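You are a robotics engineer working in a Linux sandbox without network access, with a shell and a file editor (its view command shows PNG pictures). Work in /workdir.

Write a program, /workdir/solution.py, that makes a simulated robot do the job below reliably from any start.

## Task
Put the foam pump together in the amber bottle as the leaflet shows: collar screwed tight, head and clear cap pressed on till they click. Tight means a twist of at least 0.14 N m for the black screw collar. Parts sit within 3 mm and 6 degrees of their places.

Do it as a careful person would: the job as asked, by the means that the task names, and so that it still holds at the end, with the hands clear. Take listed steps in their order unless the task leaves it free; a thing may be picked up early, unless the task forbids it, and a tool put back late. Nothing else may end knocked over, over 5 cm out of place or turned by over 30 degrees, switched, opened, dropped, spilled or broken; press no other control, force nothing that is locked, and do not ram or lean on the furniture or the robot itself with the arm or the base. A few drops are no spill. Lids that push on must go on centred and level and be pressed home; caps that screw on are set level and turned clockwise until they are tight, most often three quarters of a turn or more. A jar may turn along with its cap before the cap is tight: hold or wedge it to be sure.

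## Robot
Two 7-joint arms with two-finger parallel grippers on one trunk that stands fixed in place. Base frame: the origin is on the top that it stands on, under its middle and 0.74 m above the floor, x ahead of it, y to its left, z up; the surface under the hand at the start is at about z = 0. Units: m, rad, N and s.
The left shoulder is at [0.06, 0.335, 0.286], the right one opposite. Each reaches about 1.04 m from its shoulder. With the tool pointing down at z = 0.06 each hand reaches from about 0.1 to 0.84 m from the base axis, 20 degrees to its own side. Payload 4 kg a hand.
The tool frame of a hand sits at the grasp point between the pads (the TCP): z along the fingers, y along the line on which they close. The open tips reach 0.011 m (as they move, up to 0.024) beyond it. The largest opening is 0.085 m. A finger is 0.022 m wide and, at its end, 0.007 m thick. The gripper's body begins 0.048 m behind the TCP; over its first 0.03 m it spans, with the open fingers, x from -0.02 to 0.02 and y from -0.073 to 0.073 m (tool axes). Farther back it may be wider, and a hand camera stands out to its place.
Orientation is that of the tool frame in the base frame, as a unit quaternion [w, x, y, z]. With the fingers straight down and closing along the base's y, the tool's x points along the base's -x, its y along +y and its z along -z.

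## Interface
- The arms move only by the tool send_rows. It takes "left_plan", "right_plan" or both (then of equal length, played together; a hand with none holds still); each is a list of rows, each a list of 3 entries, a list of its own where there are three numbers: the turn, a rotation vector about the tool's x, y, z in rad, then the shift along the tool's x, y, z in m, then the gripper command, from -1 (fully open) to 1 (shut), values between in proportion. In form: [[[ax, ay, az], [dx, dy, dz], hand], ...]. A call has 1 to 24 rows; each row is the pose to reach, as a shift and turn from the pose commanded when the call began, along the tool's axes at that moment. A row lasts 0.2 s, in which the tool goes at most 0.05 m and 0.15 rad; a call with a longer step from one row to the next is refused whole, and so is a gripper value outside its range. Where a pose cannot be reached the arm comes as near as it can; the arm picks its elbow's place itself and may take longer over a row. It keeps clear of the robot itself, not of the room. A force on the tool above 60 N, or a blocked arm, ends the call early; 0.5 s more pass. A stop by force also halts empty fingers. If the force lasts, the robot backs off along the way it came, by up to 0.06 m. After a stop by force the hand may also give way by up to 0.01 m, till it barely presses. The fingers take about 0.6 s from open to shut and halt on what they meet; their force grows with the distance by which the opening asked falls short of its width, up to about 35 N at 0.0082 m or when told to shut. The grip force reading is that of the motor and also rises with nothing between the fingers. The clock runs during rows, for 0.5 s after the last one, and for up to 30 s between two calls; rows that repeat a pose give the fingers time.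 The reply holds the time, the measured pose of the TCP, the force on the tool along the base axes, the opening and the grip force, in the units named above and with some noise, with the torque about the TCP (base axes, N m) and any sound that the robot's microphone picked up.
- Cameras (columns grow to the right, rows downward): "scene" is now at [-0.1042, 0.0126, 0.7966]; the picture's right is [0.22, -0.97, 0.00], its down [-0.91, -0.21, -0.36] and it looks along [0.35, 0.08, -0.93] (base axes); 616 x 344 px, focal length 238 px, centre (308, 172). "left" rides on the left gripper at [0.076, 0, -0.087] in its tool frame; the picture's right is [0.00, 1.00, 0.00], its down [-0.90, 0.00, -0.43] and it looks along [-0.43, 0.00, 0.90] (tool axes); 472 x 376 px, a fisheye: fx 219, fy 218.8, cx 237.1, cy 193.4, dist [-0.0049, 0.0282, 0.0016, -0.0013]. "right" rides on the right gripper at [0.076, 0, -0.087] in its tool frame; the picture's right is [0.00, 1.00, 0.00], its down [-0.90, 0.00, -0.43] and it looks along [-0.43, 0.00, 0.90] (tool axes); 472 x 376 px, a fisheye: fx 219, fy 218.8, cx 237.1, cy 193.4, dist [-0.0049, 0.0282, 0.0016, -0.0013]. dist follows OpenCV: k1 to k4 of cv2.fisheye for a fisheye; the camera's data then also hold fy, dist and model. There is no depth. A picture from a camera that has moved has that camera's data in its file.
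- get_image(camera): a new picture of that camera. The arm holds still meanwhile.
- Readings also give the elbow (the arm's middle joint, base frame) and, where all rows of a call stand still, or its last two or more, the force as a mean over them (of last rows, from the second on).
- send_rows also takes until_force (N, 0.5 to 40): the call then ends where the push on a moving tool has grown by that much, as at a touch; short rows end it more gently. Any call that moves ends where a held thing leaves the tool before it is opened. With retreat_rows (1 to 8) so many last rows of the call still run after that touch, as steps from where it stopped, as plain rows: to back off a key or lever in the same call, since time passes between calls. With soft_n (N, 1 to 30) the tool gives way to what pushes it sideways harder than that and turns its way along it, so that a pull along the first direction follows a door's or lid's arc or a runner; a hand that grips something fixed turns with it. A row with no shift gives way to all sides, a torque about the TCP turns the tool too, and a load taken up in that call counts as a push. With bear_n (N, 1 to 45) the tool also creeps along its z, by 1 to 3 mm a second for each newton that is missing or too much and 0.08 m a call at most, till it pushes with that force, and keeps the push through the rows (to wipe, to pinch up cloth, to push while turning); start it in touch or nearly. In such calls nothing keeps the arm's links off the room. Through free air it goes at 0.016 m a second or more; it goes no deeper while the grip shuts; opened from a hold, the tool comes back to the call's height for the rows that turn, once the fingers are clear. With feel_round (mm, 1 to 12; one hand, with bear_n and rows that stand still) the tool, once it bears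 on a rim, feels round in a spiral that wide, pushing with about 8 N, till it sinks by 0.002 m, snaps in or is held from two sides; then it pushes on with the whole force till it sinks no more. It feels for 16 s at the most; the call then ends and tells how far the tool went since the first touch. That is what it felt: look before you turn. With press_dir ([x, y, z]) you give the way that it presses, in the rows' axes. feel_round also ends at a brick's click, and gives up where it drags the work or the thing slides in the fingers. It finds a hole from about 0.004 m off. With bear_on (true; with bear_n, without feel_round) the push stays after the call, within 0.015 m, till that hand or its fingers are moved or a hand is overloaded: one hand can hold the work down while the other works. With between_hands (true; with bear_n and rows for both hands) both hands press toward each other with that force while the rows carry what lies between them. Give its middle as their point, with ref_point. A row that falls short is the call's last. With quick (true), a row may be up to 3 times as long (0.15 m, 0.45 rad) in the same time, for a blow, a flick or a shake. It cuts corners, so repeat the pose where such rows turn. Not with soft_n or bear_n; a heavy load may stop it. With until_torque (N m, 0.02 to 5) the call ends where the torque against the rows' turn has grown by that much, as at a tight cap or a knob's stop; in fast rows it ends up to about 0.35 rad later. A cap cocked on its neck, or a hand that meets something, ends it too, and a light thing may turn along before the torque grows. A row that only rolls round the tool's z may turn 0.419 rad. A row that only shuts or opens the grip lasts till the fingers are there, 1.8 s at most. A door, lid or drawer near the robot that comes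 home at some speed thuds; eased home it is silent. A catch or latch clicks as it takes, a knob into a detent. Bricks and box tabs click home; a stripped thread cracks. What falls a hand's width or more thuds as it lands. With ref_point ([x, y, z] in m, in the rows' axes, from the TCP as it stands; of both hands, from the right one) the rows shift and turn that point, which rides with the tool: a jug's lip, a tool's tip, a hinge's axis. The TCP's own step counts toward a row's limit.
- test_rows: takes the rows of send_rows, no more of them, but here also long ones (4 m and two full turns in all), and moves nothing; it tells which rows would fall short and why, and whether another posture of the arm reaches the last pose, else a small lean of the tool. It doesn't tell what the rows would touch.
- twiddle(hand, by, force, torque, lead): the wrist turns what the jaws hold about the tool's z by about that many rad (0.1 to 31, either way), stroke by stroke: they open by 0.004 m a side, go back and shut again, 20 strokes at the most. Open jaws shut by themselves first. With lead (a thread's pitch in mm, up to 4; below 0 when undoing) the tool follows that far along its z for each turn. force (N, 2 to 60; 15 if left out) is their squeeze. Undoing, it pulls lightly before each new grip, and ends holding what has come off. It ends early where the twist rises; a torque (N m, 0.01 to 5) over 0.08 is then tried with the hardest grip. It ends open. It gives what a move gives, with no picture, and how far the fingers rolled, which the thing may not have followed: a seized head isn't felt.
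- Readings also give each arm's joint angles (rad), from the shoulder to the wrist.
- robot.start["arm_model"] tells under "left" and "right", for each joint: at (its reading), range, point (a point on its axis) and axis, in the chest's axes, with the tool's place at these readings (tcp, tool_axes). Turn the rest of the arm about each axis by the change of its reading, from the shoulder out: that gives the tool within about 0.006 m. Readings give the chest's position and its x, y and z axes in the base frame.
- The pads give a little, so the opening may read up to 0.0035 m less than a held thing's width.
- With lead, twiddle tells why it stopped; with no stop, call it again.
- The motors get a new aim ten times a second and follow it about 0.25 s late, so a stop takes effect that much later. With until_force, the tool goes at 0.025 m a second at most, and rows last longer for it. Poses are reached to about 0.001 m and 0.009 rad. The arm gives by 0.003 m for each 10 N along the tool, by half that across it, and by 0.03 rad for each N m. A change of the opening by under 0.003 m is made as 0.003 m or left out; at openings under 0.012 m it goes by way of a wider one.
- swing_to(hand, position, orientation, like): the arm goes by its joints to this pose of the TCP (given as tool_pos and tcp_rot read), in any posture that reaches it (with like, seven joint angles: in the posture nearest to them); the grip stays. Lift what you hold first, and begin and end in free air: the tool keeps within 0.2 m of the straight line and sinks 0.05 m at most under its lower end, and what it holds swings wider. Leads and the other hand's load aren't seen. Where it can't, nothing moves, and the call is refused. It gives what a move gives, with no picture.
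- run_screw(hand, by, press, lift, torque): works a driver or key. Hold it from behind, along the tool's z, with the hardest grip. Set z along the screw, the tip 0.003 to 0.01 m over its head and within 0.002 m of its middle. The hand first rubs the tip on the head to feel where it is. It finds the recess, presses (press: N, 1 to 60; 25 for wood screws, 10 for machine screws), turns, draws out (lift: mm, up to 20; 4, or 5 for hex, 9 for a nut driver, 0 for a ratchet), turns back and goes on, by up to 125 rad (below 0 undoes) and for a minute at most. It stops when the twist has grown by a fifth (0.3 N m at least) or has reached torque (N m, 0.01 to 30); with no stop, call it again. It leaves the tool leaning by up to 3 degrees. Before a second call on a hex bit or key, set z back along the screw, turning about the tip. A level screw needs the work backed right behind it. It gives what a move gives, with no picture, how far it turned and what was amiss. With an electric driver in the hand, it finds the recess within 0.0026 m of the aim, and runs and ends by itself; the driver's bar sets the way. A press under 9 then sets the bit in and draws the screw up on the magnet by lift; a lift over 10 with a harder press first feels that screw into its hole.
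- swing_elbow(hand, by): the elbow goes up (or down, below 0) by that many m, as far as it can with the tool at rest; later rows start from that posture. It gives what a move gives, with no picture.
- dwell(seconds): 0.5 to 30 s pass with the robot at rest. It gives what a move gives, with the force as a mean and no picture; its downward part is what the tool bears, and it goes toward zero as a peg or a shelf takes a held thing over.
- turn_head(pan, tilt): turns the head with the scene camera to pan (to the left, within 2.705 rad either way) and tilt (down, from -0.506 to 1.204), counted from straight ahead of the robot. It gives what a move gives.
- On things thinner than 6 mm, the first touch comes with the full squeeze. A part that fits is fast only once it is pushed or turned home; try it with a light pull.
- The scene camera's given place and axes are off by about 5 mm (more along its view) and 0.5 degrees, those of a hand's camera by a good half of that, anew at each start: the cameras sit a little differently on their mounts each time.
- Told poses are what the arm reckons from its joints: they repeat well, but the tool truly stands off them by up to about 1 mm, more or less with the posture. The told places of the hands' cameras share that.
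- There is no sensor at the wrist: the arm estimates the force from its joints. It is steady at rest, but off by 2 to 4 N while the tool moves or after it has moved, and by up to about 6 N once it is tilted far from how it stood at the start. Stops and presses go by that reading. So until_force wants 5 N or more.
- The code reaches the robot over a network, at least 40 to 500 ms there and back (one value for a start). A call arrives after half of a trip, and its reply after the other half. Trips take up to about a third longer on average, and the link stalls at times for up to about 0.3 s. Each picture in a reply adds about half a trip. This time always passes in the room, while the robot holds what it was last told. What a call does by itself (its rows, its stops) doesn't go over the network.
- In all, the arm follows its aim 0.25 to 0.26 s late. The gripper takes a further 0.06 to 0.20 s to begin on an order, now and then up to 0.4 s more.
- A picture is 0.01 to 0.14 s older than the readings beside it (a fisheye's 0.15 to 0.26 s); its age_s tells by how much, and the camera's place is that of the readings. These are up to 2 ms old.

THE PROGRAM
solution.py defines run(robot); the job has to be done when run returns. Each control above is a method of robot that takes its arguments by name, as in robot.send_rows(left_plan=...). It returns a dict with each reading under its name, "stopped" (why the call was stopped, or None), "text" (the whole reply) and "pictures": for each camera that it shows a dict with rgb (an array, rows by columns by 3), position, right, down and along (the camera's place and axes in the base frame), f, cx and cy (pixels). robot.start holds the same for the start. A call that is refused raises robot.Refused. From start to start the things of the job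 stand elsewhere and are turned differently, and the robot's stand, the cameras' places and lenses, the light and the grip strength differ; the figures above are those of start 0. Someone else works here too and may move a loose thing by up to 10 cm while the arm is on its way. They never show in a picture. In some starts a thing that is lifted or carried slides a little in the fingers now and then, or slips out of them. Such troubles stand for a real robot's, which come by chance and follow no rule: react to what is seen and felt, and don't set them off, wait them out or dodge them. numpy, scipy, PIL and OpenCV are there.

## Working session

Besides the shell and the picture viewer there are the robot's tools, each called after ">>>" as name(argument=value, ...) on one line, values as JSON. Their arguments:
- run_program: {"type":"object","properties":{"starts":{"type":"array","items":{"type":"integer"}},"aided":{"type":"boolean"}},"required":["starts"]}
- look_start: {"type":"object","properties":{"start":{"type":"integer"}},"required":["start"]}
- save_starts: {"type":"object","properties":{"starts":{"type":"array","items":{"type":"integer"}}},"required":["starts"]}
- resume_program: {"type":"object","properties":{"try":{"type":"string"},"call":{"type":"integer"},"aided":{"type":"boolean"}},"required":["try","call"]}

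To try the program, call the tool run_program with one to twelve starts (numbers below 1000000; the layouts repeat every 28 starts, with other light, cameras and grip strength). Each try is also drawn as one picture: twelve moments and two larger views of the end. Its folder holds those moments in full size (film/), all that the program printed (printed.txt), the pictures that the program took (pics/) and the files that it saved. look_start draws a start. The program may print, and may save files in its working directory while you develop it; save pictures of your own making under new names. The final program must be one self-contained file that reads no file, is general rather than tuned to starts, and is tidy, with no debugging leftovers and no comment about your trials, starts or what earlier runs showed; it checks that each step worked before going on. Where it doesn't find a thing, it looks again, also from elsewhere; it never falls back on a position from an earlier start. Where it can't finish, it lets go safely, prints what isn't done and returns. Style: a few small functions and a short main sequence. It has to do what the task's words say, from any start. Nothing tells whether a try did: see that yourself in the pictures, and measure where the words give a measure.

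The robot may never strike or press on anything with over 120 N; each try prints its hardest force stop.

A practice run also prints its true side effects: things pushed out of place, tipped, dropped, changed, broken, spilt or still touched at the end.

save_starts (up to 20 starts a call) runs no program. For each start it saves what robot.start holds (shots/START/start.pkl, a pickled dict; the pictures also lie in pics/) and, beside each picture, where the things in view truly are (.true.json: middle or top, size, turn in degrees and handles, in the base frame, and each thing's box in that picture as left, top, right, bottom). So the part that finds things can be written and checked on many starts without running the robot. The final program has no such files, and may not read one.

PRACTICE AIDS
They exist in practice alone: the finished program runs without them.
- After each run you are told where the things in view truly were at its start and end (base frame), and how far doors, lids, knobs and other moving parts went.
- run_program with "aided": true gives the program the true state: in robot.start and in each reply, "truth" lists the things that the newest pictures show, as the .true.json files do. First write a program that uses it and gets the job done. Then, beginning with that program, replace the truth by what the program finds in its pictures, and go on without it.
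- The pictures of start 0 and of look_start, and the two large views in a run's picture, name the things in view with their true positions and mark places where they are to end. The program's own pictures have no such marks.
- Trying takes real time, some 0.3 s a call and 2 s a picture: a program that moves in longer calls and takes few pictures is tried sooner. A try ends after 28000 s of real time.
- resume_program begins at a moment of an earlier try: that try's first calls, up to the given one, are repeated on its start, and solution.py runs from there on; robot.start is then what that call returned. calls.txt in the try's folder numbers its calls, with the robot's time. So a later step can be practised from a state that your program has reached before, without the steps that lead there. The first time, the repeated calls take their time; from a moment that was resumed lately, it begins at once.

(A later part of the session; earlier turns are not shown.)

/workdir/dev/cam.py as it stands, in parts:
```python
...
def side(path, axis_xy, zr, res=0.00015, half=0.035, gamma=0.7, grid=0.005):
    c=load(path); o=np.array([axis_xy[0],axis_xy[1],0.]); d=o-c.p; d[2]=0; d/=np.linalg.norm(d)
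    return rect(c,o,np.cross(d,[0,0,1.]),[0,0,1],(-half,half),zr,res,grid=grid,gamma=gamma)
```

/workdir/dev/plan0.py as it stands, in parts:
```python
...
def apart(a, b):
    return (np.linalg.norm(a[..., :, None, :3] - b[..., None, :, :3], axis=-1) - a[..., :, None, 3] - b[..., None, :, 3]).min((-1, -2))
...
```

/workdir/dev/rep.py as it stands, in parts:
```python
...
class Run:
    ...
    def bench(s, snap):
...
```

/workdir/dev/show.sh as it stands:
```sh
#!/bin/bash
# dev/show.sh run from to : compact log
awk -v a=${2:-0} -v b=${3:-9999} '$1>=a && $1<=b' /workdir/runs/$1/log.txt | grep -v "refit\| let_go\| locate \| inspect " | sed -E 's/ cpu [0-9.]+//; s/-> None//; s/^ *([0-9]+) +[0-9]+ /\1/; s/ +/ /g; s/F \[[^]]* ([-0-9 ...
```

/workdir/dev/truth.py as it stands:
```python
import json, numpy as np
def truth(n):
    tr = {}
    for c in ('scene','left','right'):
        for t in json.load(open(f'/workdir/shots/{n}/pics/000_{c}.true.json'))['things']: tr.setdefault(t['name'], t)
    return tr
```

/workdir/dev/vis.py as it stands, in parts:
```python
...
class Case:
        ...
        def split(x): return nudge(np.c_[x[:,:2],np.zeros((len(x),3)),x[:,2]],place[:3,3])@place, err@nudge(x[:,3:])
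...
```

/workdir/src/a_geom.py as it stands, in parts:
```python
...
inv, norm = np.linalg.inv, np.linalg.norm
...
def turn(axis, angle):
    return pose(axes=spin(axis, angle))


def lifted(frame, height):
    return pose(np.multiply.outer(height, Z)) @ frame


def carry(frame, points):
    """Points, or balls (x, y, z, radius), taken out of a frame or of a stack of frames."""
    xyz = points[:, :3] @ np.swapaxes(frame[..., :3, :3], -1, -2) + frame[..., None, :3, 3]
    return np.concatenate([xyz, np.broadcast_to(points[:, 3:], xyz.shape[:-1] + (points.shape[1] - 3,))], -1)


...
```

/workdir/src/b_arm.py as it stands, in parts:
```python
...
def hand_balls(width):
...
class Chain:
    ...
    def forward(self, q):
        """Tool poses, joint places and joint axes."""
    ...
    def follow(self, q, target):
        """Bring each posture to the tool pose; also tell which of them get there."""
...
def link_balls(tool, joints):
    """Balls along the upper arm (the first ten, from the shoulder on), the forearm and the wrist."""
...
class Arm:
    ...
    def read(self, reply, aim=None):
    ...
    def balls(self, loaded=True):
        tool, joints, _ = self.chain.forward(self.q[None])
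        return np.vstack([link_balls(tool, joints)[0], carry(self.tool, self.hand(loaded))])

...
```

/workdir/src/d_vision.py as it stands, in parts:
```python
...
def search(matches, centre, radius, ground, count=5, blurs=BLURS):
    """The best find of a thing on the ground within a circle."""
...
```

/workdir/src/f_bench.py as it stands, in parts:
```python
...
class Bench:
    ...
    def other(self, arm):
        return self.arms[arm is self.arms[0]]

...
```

```bash
cd /workdir && for r in runs/064_*; do echo "== $r"; grep -h "SLID\|slipped\|STOP" $r/log.txt | cut -c1-170 | head -12; done
```

```text
== runs/064_start37
 245   662      STOP swing_to stopped (left hand): the arm was blocked (arm near the other arm); the commanded pose is now the measured one
 245   662    STOPPED swing left [-1.63  -0.78  -2.164  0.881 -0.904  1.436 -0.48 ] [-1.551 -0.877 -2.319  1.071 -0.698  1.432 -0.556] [[ 0.272 -0.318  0.339]
 245   662    STOPPED swing left [-1.744 -0.651 -2.128  0.696 -1.025  1.401 -0.429] [-1.551 -0.877 -2.319  1.071 -0.698  1.432 -0.556] [[ 0.324 -0.333  0.509]
 414  1014      STOP twiddle the wrist has no room to roll
 428  1029      STOP twiddle the wrist has no room to roll
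 436  1042      STOP twiddle the wrist has no room to roll
 444  1054      STOP twiddle the wrist has no room to roll
 452  1066      STOP twiddle the wrist has no room to roll
 487  1177      STOP twiddle the arm has no room for the strokes
 495  1190      STOP twiddle the arm has no room for the strokes
 503  1202      STOP twiddle the arm has no room for the strokes
 511  1215      STOP twiddle the arm has no room for the strokes
== runs/064_start38
 228   685      STOP twiddle the wrist has no room to roll
 241   700      STOP twiddle the wrist has no room to roll
 254   715      STOP twiddle the wrist has no room to roll
 266   729      STOP twiddle the wrist has no room to roll
 277   741      STOP twiddle the wrist has no room to roll
 494  1483      STOP twiddle the twist at the wrist rose to the torque asked for
== runs/064_start39
 181   562     SLID collar [-3.1 -0.8 -1.7] up in tool [ 0.675  0.283 -0.681] tilt 35 w 0.0461 in swing_to
 274   777      STOP twiddle the twist at the wrist rose to the torque asked for
== runs/064_start40
 116   358     SLID spring [2.3 -0.2 1.3] up in tool [ 0.501 -0.001 -0.866] tilt 7 w 0.0093 in send_rows
 213   732      STOP twiddle the twist at the wrist rose to the torque asked for
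== runs/064_start41
  81   233     SLID barrel [-2.6 1.6 4.6] up in tool [-0.375 -0.479 -0.794] tilt 30 w 0.0267 in swing_to
 136   370     SLID piston [-0.3 0.6 -4.0] up in tool [ 0.127 -0.022 -0.992] tilt 7 w 0.014 in swing_to
 211   643      STOP twiddle the twist at the wrist rose to the torque asked for
== runs/064_start42
 229   871      STOP twiddle the twist at the wrist rose to the torque asked for
== runs/064_start43
 151   452     SLID piston [2.1 -0.7 0.5] up in tool [ 0.003  0.004 -1.   ] tilt 0 w 0.014 in send_rows
 221   754      STOP twiddle the twist at the wrist rose to the torque asked for
 361  1298      STOP twiddle the twist at the wrist rose to the torque asked for
 495  1797      STOP twiddle the twist at the wrist rose to the torque asked for
== runs/064_start44
 243   672      STOP twiddle the twist at the wrist rose to the torque asked for
== runs/064_start45
  89   269     STOP swing_to stopped (left hand): the held thing left the tool; the commanded pose is now the measured one
  89   269     SLID barrel [206.8 -171.7 789.9] up in tool [ 0.061  0.121 -0.991] tilt 38 w 0.034 in swing_to
  89   269   STOPPED swing left [ 1.117  1.04  -1.052  1.51   1.065  1.417  1.614] [ 1.238  0.706 -0.992  1.386  0.484  1.452  1.535] [[ 0.096 -0.163  0.086]
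  89   269   TROUBLE it slipped out of the fingers
== runs/064_start46
 231   694      STOP twiddle the twist at the wrist rose to the torque asked for
== runs/064_start48
 262   804      STOP twiddle the twist at the wrist rose to the torque asked for
== runs/064_start49
  80   263     STOP swing_to stopped (left hand): the held thing left the tool; the commanded pose is now the measured one
  80   263     SLID barrel [-185.6 138.9 179.0] up in tool [ 0.464 -0.454 -0.761] tilt 143 w 0.0257 in swing_to
  80   263   STOPPED swing left [ 0.829  0.374 -0.304  1.389 -0.019  0.695  0.997] [ 0.526 -0.331 -0.932  1.82   0.233  0.954 -0.623] [[ 0.353 -0.253  0.389]
  80   263   STOPPED swing left [ 0.829  0.374 -0.304  1.389 -0.019  0.695  0.997] [ 0.223 -1.036 -1.559  2.252  0.485  1.213 -2.243] [[ 0.353 -0.253  0.389]
  80   263   TROUBLE it slipped out of the fingers
 234   749      STOP twiddle the twist at the wrist rose to the torque asked for
```

```bash
cd /workdir && sed -n 80,92p runs/064_start45/calls.txt | cut -c1-300; ls runs/064_start45/film runs/064_start45/pics | head -40; dev/show.sh 064_start49 70 100 170; sed -n 74,84p runs/064_start49/calls.txt | cut -c1-250
```

```text
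80 250.3 s swing_to
81 252.8 s swing_to
82 255.9 s swing_to
83 259.0 s swing_to
84 259.1 s get_image
85 260.0 s send_rows
86 263.2 s send_rows
87 264.4 s send_rows
88 266.1 s send_rows
89 268.8 s swing_to
90 277.3 s swing_to
91 277.4 s get_image
92 281.8 s swing_to
runs/064_start45/film:
00_0s.png
01_113s.png
02_232s.png
03_405s.png
04_735s.png
05_945s.png
06_1128s.png
07_1463s.png
08_1909s.png
09_2100s.png
10_2248s.png
11_2575s.png

runs/064_start45/pics:
000_left.json
000_left.png
000_right.json
000_right.png
000_scene.json
000_scene.png
002_scene.json
002_scene.png
004_scene.json
004_scene.png
006_scene.json
006_scene.png
012_left.json
012_left.png
016_left.json
016_left.png
019_left.json
019_left.png
022_left.json
022_left.png
027_right.json
027_right.png
030_right.json
030_right.png
032_right.json
74 confirm barrel -> q0.34/502 [-0.0 0.5 0.4] tilt 79/80
76 move left touch 6.0 True at [188.3 -251.0 44.3] short [0.2 0.2 0.2] Fz 0.8 w [46.5]
77 grip left [25.5] -> [27.3] gf 21.4 Fz 0.7
78 put left 
80 STOP swing_to stopped (left hand): the held thing left the tool; the commanded pose is now the measured one
80 SLID barrel [-185.6 138.9 179.0] up in tool [ 0.464 -0.454 -0.761] tilt 143 w 0.0257 in swing_to
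80 heard thud
80 STOPPED swing left [ 0.829 0.374 -0.304 1.389 -0.019 0.695 0.997] [ 0.526 -0.331 -0.932 1.82 0.233 0.954 -0.623] [[ 0.353 -0.253 0.389]
80 STOPPED swing left [ 0.829 0.374 -0.304 1.389 -0.019 0.695 0.997] [ 0.223 -1.036 -1.559 2.252 0.485 1.213 -2.243] [[ 0.353 -0.253 0.389]
80 TROUBLE it slipped out of the fingers
80 recover barrel 
81 TRUTH moved barrel [0.386, -0.141, 0.071] -> [0.348, -0.093, 0.012] tilt 81
85 spot bottle -> True q0.40/1373 [-0.3 0.9 -0.5] tilt 0/0
91 spot barrel -> True q0.41/625 [-0.5 0.3 0.1] tilt 81/81
91 pick barrel right w28.5 g2.3 tilt -90 vert 9 h124 op 9
92 grip right [46.5] -> [46.8] gf 0.0 Fz 0.7
97 confirm barrel -> q0.33/496 [-1.0 -0.0 0.1] tilt 81/81
99 move right touch 6.0 True at [380.0 -144.1 39.3] short [-0.1 0.2 -0.1] Fz 2.5 w [46.8]
100 grip right [25.5] -> [27.6] gf 21.4 Fz 2.6
74 250.8 s get_image
75 251.7 s send_rows
76 254.9 s send_rows
77 256.6 s send_rows
78 259.5 s send_rows
79 261.7 s swing_to
80 263.2 s swing_to
81 269.7 s swing_to
82 269.7 s get_image
83 279.4 s swing_to
84 279.5 s get_image
```

```bash
cd /workdir && grep -h "slipped" runs/0[4-6]*/log.txt | wc -l; for f in runs/0[4-6]*/log.txt; do grep -H -B12 "slipped" $f | grep "pick \|SLID\|STOP " | cut -c1-200; done
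```

```text
7
runs/058_start19/log.txt- 366  1044     SLID cap [-3.3 0.8 0.4] up in tool [-0.966 -0.001  0.258] tilt 180 w 0.0456 in send_rows
runs/058_start19/log.txt- 381  1060     SLID cap [-2.7 0.1 2.1] up in tool [-0.964  0.001  0.266] tilt 180 w 0.0451 in send_rows
runs/059_start30/log.txt-  77   270     STOP send_rows stopped in row 6 (left hand): the held thing left the tool; the commanded pose is now the measured one
runs/059_start30/log.txt-  79   277     SLID barrel [681.2 55.0 196.3] up in tool [ 0.298 -0.227 -0.927] tilt 81 w 0.0251 in swing_to
runs/059_start30/log.txt-  80   283     SLID barrel [16.3 -820.9 -313.8] up in tool [-0.824  0.222 -0.521] tilt 81 w 0.0251 in swing_to
runs/059_start30/log.txt-  81   288     SLID barrel [171.9 541.7 378.4] up in tool [-0.722 -0.662 -0.199] tilt 81 w 0.0251 in swing_to
runs/059_start30/log.txt-  82   290     SLID barrel [-130.9 -442.9 -243.5] up in tool [-1.  0.  0.] tilt 81 w 0.0251 in swing_to
runs/059_start30/log.txt- 533  1692     STOP send_rows stopped in row 16 (left hand): the held thing left the tool; the commanded pose is now the measured one
runs/059_start30/log.txt- 533  1692     SLID head [4.8 -1.4 7.3] up in tool [0.966 0.    0.258] tilt 30 w 0.0201 in send_rows
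runs/059_start30/log.txt- 534  1694     SLID head [-44.0 2.1 -9.8] up in tool [0.967 0.001 0.255] tilt 35 w 0.0201 in send_rows
runs/061_start29/log.txt-  99   297  pick spring right w10.0 g1.0 tilt  -0 vert  0 h 52 op 9
runs/061_start29/log.txt- 111   337     STOP send_rows stopped in row 5 (right hand): the held thing left the tool; the commanded pose is now the measured one
runs/062_start28/log.txt- 278   839  pick head left w20.5 g3.1 tilt-150 vert 30 h  0 op 4
runs/062_start28/log.txt- 287   880     STOP swing_to stopped (left hand): the held thing left the tool; the commanded pose is now the measured one
runs/062_start28/log.txt- 287   880     SLID head [-1.1 186.2 185.3] up in tool [ 0.     0.428 -0.904] tilt 63 w 0.0164 in swing_to
runs/064_start45/log.txt-  77   232  pick barrel left w39.0 g4.4 tilt -75 vert 16 h110 op 9
runs/064_start45/log.txt-  89   269     STOP swing_to stopped (left hand): the held thing left the tool; the commanded pose is now the measured one
runs/064_start45/log.txt-  89   269     SLID barrel [206.8 -171.7 789.9] up in tool [ 0.061  0.121 -0.991] tilt 38 w 0.034 in swing_to
runs/064_start49/log.txt-  80   263     STOP swing_to stopped (left hand): the held thing left the tool; the commanded pose is now the measured one
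runs/064_start49/log.txt-  80   263     SLID barrel [-185.6 138.9 179.0] up in tool [ 0.464 -0.454 -0.761] tilt 143 w 0.0257 in swing_to
```

```bash
cd /workdir && for r in runs/059_* runs/064_*; do echo "$(basename $r): $(grep -h ' pick ' $r/log.txt | sed -E 's/^ *[0-9]+ +[0-9]+ +pick //; s/ g[0-9.]+//; s/tilt */t/; s/vert */v/; s/ op.*//; s/h +/h/; s/left/L/; s/right/R/' | grep -v "^seal\|^spring\|^gauze" | tr '\n' ';' | cut -c1-330)"; done
```

```text
059_start28: barrel L t45 v34 h126;piston R t-0 v0 h38;collar R t-0 v0 h22;head L t-150 v30 h0;head L t120 v60 h-2;head R t-90 v0 h0;
059_start29: barrel R t45 v36 h126;piston R t-0 v0 h38;collar R t-0 v0 h22;head L t-90 v5 h0;cap R t-0 v0 h50;
059_start30: barrel L t90 v4 h124;barrel R t60 v21 h126;piston R t-0 v0 h38;collar R t-0 v12 h22;head L t-105 v33 h24;
059_start32: 
059_start33: 
059_start34: barrel L t-90 v17 h112;piston R t-0 v0 h38;collar R t-0 v0 h22;head L t90 v7 h0;cap R t-0 v0 h50;
064_start37: barrel R w28.5 t-90 v9 h124;piston L w13.5 t-0 v0 h38;collar L w46.7 t-0 v0 h22;
064_start38: barrel L w28.5 t-45 v45 h126;piston L w13.5 t-0 v0 h38;collar L w46.7 t-0 v0 h22;head R w24.0 t120 v60 h14;head R w30.5 t-90 v1 h29;head R w20.5 t-90 v0 h0;cap L w46.3 t-15 v15 h24;
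064_start39: barrel R w28.5 t-90 v3 h124;piston L w13.5 t-30 v30 h38;collar L w46.7 t-15 v15 h22;head R w20.5 t-90 v15 h0;cap R w46.3 t-0 v0 h50;
064_start40: barrel R w28.5 t-45 v45 h126;piston L w13.5 t-0 v0 h38;collar L w46.7 t-0 v0 h22;head R w20.5 t90 v0 h0;cap R w46.3 t-0 v0 h50;
064_start41: barrel L w28.5 t45 v31 h126;piston R w13.5 t-0 v0 h38;collar R w46.7 t-0 v0 h22;head L w20.5 t-90 v15 h0;cap L w46.3 t-0 v0 h50;
064_start42: barrel R w28.5 t-0 v0 h122;piston R w13.5 t-0 v0 h38;collar R w46.7 t-0 v0 h22;head L w20.5 t90 v0 h0;head R w24.0 t15 v13 h10;head R w24.0 t30 v9 h12;head R w24.0 t15 v12 h10;head R w24.0 t-0 v3 h8;head R w24.0 t-60 v21 h18;head R w24.0 t30 v5 h20;head R w24.0 t30 v4 h26;
064_start43: barrel R w28.5 t60 v28 h126;piston L w13.5 t-0 v0 h38;collar L w46.7 t-0 v0 h22;head R w20.5 t-90 v0 h0;head L w30.5 t-60 v26 h21;head R w30.5 t45 v45 h25;cap L w46.3 t-15 v15 h24;
064_start44: barrel R w28.5 t60 v27 h126;piston R w13.5 t-0 v0 h38;collar R w46.7 t-0 v0 h22;head L w30.5 t75 v16 h25;cap R w46.3 t-0 v15 h22;
064_start45: barrel L w39.0 t-75 v16 h110;
064_start46: barrel R w28.5 t60 v27 h126;piston R w13.5 t105 v12 h36;collar R w46.7 t-0 v0 h22;head L w24.0 t75 v17 h18;cap L w46.3 t-0 v0 h50;
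064_start48: barrel L w28.5 t90 v17 h124;piston R w13.5 t-0 v0 h38;collar R w46.7 t-0 v0 h22;head L w20.5 t90 v0 h0;head R w24.0 t30 v9 h14;head R w24.0 t15 v20 h10;head R w24.0 t-0 v2 h14;head R w24.0 t-0 v3 h18;head L w24.0 t15 v20 h14;cap L w46.3 t-0 v0 h50;
064_start49: barrel L w28.5 t-90 v11 h124;barrel R w28.5 t-90 v9 h124;piston R w13.5 t90 v5 h34;collar L w46.7 t-0 v0 h22;head L w30.5 t-60 v30 h23;cap L w46.3 t-0 v0 h50;
```

```bash
cd /workdir && cat /tmp/t68.py 2>/dev/null | head -40; cat dev/dry.py; cat dev/par.sh
```

```text
exec(open('/workdir/dev/rep.py').read())
import re
for d in sorted(glob.glob('runs/06[24]_*')):
    L=open(d+'/log.txt').read().split('\n')
    tw=[(int(l.split()[0]),re.search(r"rolled': ([\d.]+), 'strokes': (\d+)",l).groups(),'torque' in l) for l in L if ' twiddle {' in l]
    if not tw: continue
    r=Run(d); print(d[5:])
    for c,g,t in tw[:4]:
        rec=[x for x in r.records if x['fn']=='confirm' and x['call']<c][-1]; b=r.bench(rec['args'][0][1])
        a=max(b.arms,key=lambda a:a.tool[2,3]); o=b.other(a)
        tool=lifted(a.tool,.133-a.tool[2,3]); q=a.chain.follow(a.q[None],tool)[0]; tl,j,_=a.chain.forward(q); links=link_balls(tl,j)[0]; ob=o.balls()[:19]
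        sw=[1000*apart(carry(tool@turn(Z,y),hand_balls(.055)),ob) for y in np.radians(np.arange(-180,180,30))]
        print('  ',c,g,t,a.side,'q7 %.2f'%a.q[6],'q3 %.2f'%a.q[2],'links %d'%(1000*apart(links,ob)),'sweep',np.int32(sw))
"""Planning dry run of whole layouts."""
import sys, pickle, time, json, glob
sys.path.insert(0,'/workdir/dev')
from truth import truth
exec(''.join(open(f).read() for f in sorted(glob.glob('/workdir/src/[a-f]_*.py')))+open('/workdir/dev/aid.py').read())
class R: pass
def mk(n):
    r=R(); r.start=pickle.load(open(f'/workdir/shots/{n}/start.pkl','rb')); b=Bench(r); T=truth(n)
    b.places={NAMES[k]:v for k,v in pickle.load(open(f'/workdir/dev/found/found{n}.pkl','rb'))[0].items()}
    b.places[LEAFLET]=true_pose(T[LEAFLET.name])
    for p in PARTS:
        b.places.setdefault(p,b.station(p))
        if norm((b.places[p]-b.station(p))[:3,3])<.005 and b.places[p][2,2]>.99: b.places[p]=b.station(p)
    true_room(b,b.places[BOARD])
    for a in b.arms: b.choose_parking(a)
    return b
def put_at(a,q): a.q=q; a.tool=a.aim=a.chain.forward(q[None])[0][0]
def trip(b,a,q):
    for m in (0.025,0.018,0.012,0.008):
        w=b.way(a,q,[m])
        if w: put_at(a,q); return '' if m==.025 else '(m%d)'%(1000*m)
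    put_at(a,q); return '(NOWAY)'
def to(a,tool): put_at(a,a.chain.follow(a.q[None],tool)[0][0])
def send(b,a,q):
    o=b.other(a); return ('' if b.parked(o) else trip(b,o,b.parking[o]))+trip(b,a,q)
def take(b,part,p):
    c,a,g,q=p; a.width=g.opening; s=send(b,a,q); T=b.places[part]@g.tool; to(a,T); to(a,lifted(T,b.lift(part))); a.part,a.grasp,a.width=part,g,g.band.width; del b.places[part]
    return '%s%.0f g%.1f op%.0f'%(a.side[0],1000*g.band.width,g.cost,500*(g.opening-g.band.width))+s
if __name__=='__main__':
  for n in map(int,sys.argv[1:]):
    t0=time.time(); b=mk(n); out=[''.join(trip(b,a,b.parking[a]) for a in b.arms)]
    for part in PARTS:
        s=SHORT=part.name.split()[-1][:4]+':'
        for k in range(3):
            p=b.plan_direct(part)
            if p: break
            p,st=next(((p,st) for st in (True,False) for p in [b.plan_shift(part,st)] if p),(None,None))
            if not p: s+='NOPLAN'; break
            s+=take(b,part,p); a=p[1]; d=b.plan_set_down(a,part,p[2],st)
            if not d: s+='NOSET'; a.part=None; p=None; break
            s+=send(b,a,d[1])+(' stand ' if st else ' lie '); b.places[part]=d[2]; a.part=None; p=None
        if p:
            s+=take(b,part,p); a=p[1]; d=b.plan_put(a,part,p[2]); s+=send(b,a,d[1]) if d else 'NOPUT'; a.part=None
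        b.places.pop(part,None); b.fitted[part]=part.seat+part.proud
        if part is COLLAR:
            h=b.fitted[part]+.009+tip_reach(.047); p=b.plan_hold(h)
            if not p: s+=' NOHOLD'
            else:
                a=p[1]; a.width=OPEN; s+=' hold '+a.side[0]+send(b,a,p[2]); to(a,p[3]); o=b.other(a); d=b.plan_above(o,h,a.balls()); o.width=.07
                s+=trip(b,o,d[2]) if d else 'NOABOVE'; put_at(a,p[2]); s+=trip(b,o,b.parking[o])
        elif part.proud:
            p=best_of((b.plan_above(a,part.seat+part.height+tip_reach(0)) for a in b.arms),2); s+=(send(b,p[1],p[2]) if p else ' NOPRESS')
        b.fitted[part]=part.seat; out.append(s)
    print(n,'%.0fs'%(time.time()-t0),' | '.join(out),flush=True)
#!/bin/bash
# dev/par.sh script [starts...]
export OMP_NUM_THREADS=1 OPENBLAS_NUM_THREADS=1; s=$1; shift; a=(${@:-$(seq 0 27)}); e=(); o=()
for i in "${!a[@]}"; do if ((i%2)); then o+=(${a[i]}); else e+=(${a[i]}); fi; done
python3 $s ${e[@]} > /tmp/a.txt & python3 $s ${o[@]} > /tmp/b.txt; wait; sort -s -n -k1,1 /tmp/a.txt /tmp/b.txt
```

```bash
cd /workdir && cat > /tmp/t69.py <<'E'
exec(open('/workdir/dev/rep.py').read())
import re
for d in sorted(glob.glob('runs/06[24]_*')):
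    L=open(d+'/log.txt').read().split('\n')
    tw=[(int(l.split()[0]),re.search(r"rolled': ([\d.]+), 'strokes': (\d+)",l).groups(),'torque' in l) for l in L if ' twiddle {' in l]
    if not tw: continue
    r=Run(d)
    for c,g,t in tw[:2]:
        rec=[x for x in r.records if x['fn']=='confirm' and x['call']<c][-1]; b=r.bench(rec['args'][0][1])
        a=max(b.arms,key=lambda a:a.tool[2,3]); o=b.other(a)
        tool=lifted(a.tool,.133-a.tool[2,3]); q=a.chain.follow(a.q[None],tool)[0]; tl,j,_=a.chain.forward(q); links=link_balls(tl,j)[0]; ob=o.balls()
        ys=np.radians(np.arange(-180,180,45))
        sw=[1000*apart(carry(tool@turn(Z,y),hand_balls(.055)),ob[:19]) for y in ys]
        sh=[1000*apart(carry(tool@turn(Z,y),hand_balls(.055)),ob[19:]) for y in ys]
        base=min(norm(tool[:2,3]-[.06,s*.335]) for s in (1,-1))
        print(d[9:],c,'%.2f/stroke'%(float(g[0])/max(1,int(g[1]))),int(t),a.side[0],'base %.3f'%base,'q7 %.1f'%a.q[6],'lk %d'%(1000*apart(links,ob[:19])),np.int32(sw),'hand',np.int32(sh).min(),np.int32(sh).max(),'tilt %.2f'%np.arccos(-o.tool[2,2]))
E
python3 /tmp/t69.py; grep -h "scan_room" runs/064_*/log.txt | cut -c1-200
```

```text
start28 223 2.21/stroke 1 r base 0.186 q7 2.2 lk 91 [47 66 61 60 68 53 26 26] hand -2 41 tilt 1.25
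start30 204 1.91/stroke 1 r base 0.190 q7 -2.1 lk 103 [62 39 39 62 79 73 73 78] hand -1 41 tilt 1.25
start31 218 1.86/stroke 1 l base 0.230 q7 2.8 lk 257 [128 137 131 150 159 137 131 143] hand -1 41 tilt 1.25
start32 234 2.55/stroke 0 l base 0.154 q7 -2.6 lk 72 [15  7  8 46 54 37 48 46] hand -1 38 tilt 1.25
start32 235 0.00/stroke 0 l base 0.154 q7 -2.6 lk 72 [15  7  8 46 54 37 48 46] hand -1 38 tilt 1.25
start35 217 2.21/stroke 1 l base 0.261 q7 -1.0 lk 163 [128 143 131 137 158 149 131 137] hand -1 41 tilt 1.25
start36 232 1.91/stroke 1 r base 0.180 q7 -2.0 lk 96 [49 31 31 61 73 63 67 69] hand -1 41 tilt 1.25
start37 285 1.07/stroke 0 l base 0.146 q7 -1.1 lk 40 [  2  33  33  29  33   1 -14 -13] hand 0 42 tilt 1.25
start37 286 0.00/stroke 0 l base 0.146 q7 -1.1 lk 40 [  2  33  33  29  33   1 -14 -13] hand 0 42 tilt 1.25
start37 414 0.00/stroke 0 l base 0.149 q7 2.7 lk 59 [36  9 -8 -9 24 39 25 30] hand 9 47 tilt 1.33
start37 428 0.00/stroke 0 l base 0.149 q7 2.6 lk 59 [36  9 -8 -9 24 39 25 30] hand 8 47 tilt 1.33
start38 228 0.00/stroke 0 l base 0.156 q7 -1.0 lk 66 [19 41 35 32 44 27 -2 -2] hand 14 45 tilt 1.33
start38 241 0.00/stroke 0 l base 0.144 q7 -1.0 lk 55 [  8  32  23  21  34  15 -15 -15] hand 12 46 tilt 1.33
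start39 274 2.13/stroke 1 l base 0.169 q7 -1.0 lk 77 [19 50 53 41 58 50 13 10] hand 9 44 tilt 1.33
start40 196 1.05/stroke 0 l base 0.169 q7 2.8 lk 76 [50 15  9 15 50 55 40 55] hand 9 44 tilt 1.33
start40 205 1.05/stroke 0 l base 0.169 q7 2.8 lk 76 [50 15 10 15 50 55 41 55] hand 9 44 tilt 1.33
start41 203 2.06/stroke 0 r base 0.234 q7 -0.3 lk 136 [108  80  69  79 108 117 103 117] hand 9 44 tilt 1.33
start41 211 0.75/stroke 1 r base 0.235 q7 -0.2 lk 137 [108  80  69  80 108 118 104 118] hand 10 45 tilt 1.33
start42 205 0.60/stroke 0 r base 0.182 q7 2.6 lk 97 [70 75 63 81 70 36 31 42] hand 3 37 tilt 1.25
start42 213 0.60/stroke 0 r base 0.183 q7 2.6 lk 98 [70 76 64 81 70 37 31 42] hand 5 39 tilt 1.25
start43 204 0.77/stroke 0 l base 0.155 q7 -0.5 lk 64 [29 44 29 35 40 13 -3 -4] hand 8 46 tilt 1.33
start43 213 0.82/stroke 0 l base 0.153 q7 -0.5 lk 62 [28 43 28 34 38 12 -4 -5] hand 8 46 tilt 1.33
start44 235 2.65/stroke 0 l base 0.232 q7 2.0 lk 270 [152 143 146 142 163 172 146 142] hand 8 46 tilt 1.33
start44 243 0.02/stroke 1 l base 0.232 q7 2.7 lk 269 [151 142 146 171 163 142 146 142] hand 8 46 tilt 1.33
start46 222 2.58/stroke 0 l base 0.211 q7 2.3 lk 271 [154 140 154 143 154 171 154 143] hand 9 48 tilt 1.33
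start46 231 0.18/stroke 1 l base 0.211 q7 2.6 lk 271 [155 141 154 144 155 172 154 144] hand 10 48 tilt 1.33
start48 222 0.98/stroke 0 l base 0.200 q7 2.5 lk 59 [110 117  96  91  76  94  96 103] hand 1 36 tilt 1.00
start48 262 0.66/stroke 1 r base 0.197 q7 2.7 lk 102 [75 77 69 83 73 39 38 51] hand 8 46 tilt 1.33
start49 226 2.55/stroke 0 l base 0.262 q7 2.7 lk 270 [140 157 143 151 171 157 143 151] hand 8 47 tilt 1.33
start49 234 0.27/stroke 1 l base 0.261 q7 2.7 lk 271 [149 144 145 171 168 144 145 146] hand 10 45 tilt 1.33
   6     7 scan_room  ->  q0.93/1455 q0.97/2313 q0.36/1436 q0.32/422 [-5.8 0.3 -0.5] tilt 0/0 [-4.7 1.5] cpu 15.6
   6     7 scan_room  ->  q1.06/1193 q0.89/1988 q0.30/1218 q0.31/383 [-1.6 -1.8 -0.5] tilt 0/0 [1.5 -1.4] cpu 13.7
   6     6 scan_room  ->  q0.78/1428 q0.55/2454 q0.24/1441 q0.22/485 [5.4 -2.7 -0.5] tilt 0/0 [7.4 -6.5] cpu 15.1
   6     6 scan_room  ->  q0.89/1151 q0.73/1965 q0.28/1221 q0.29/359 [0.1 -5.4 -0.5] tilt 0/0 [4.2 -6.0] cpu 12.4
   6     6 scan_room  ->  q0.85/2299 q0.94/3025 q0.33/1681 q0.37/433 [-0.2 3.0 -0.5] tilt 0/0 ? cpu 16.9
   6     7 scan_room  ->  q0.85/2449 q0.73/2710 q0.34/1869 q0.33/492 [-3.1 -3.3 -0.5] tilt 0/0 [-2.8 -1.7] cpu 15.6
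   6     6 scan_room  ->  q0.96/1530 q0.84/2337 q0.32/1564 q0.23/422 [3.2 0.5 -0.5] tilt 0/0 [8.5 1.1] cpu 15.3
   6     6 scan_room  ->  q0.64/2002 q0.89/2374 q0.37/1483 q0.32/390 [-2.3 -1.2 -0.5] tilt 0/0 [0.6 3.8] cpu 15.8
   6     6 scan_room  ->  q0.68/2523 q0.77/2922 q0.35/1860 q0.27/475 [-2.5 -4.5 -0.5] tilt 0/0 ? cpu 16.6
   6     7 scan_room  ->  q0.87/2350 q0.91/2615 q0.37/1798 q0.31/453 [-0.1 -0.3 -0.5] tilt 0/0 ? cpu 16.8
   6     6 scan_room  ->  q0.66/2099 q0.72/2212 q0.32/1486 q0.33/405 [-9.1 -8.7 -0.5] tilt 0/0 [-6.6 -5.5] cpu 16.4
   6     6 scan_room  ->  q0.78/2283 q0.90/2480 q0.37/1681 q0.34/427 [-1.8 2.0 -0.5] tilt 0/0 ? cpu 14.9
```

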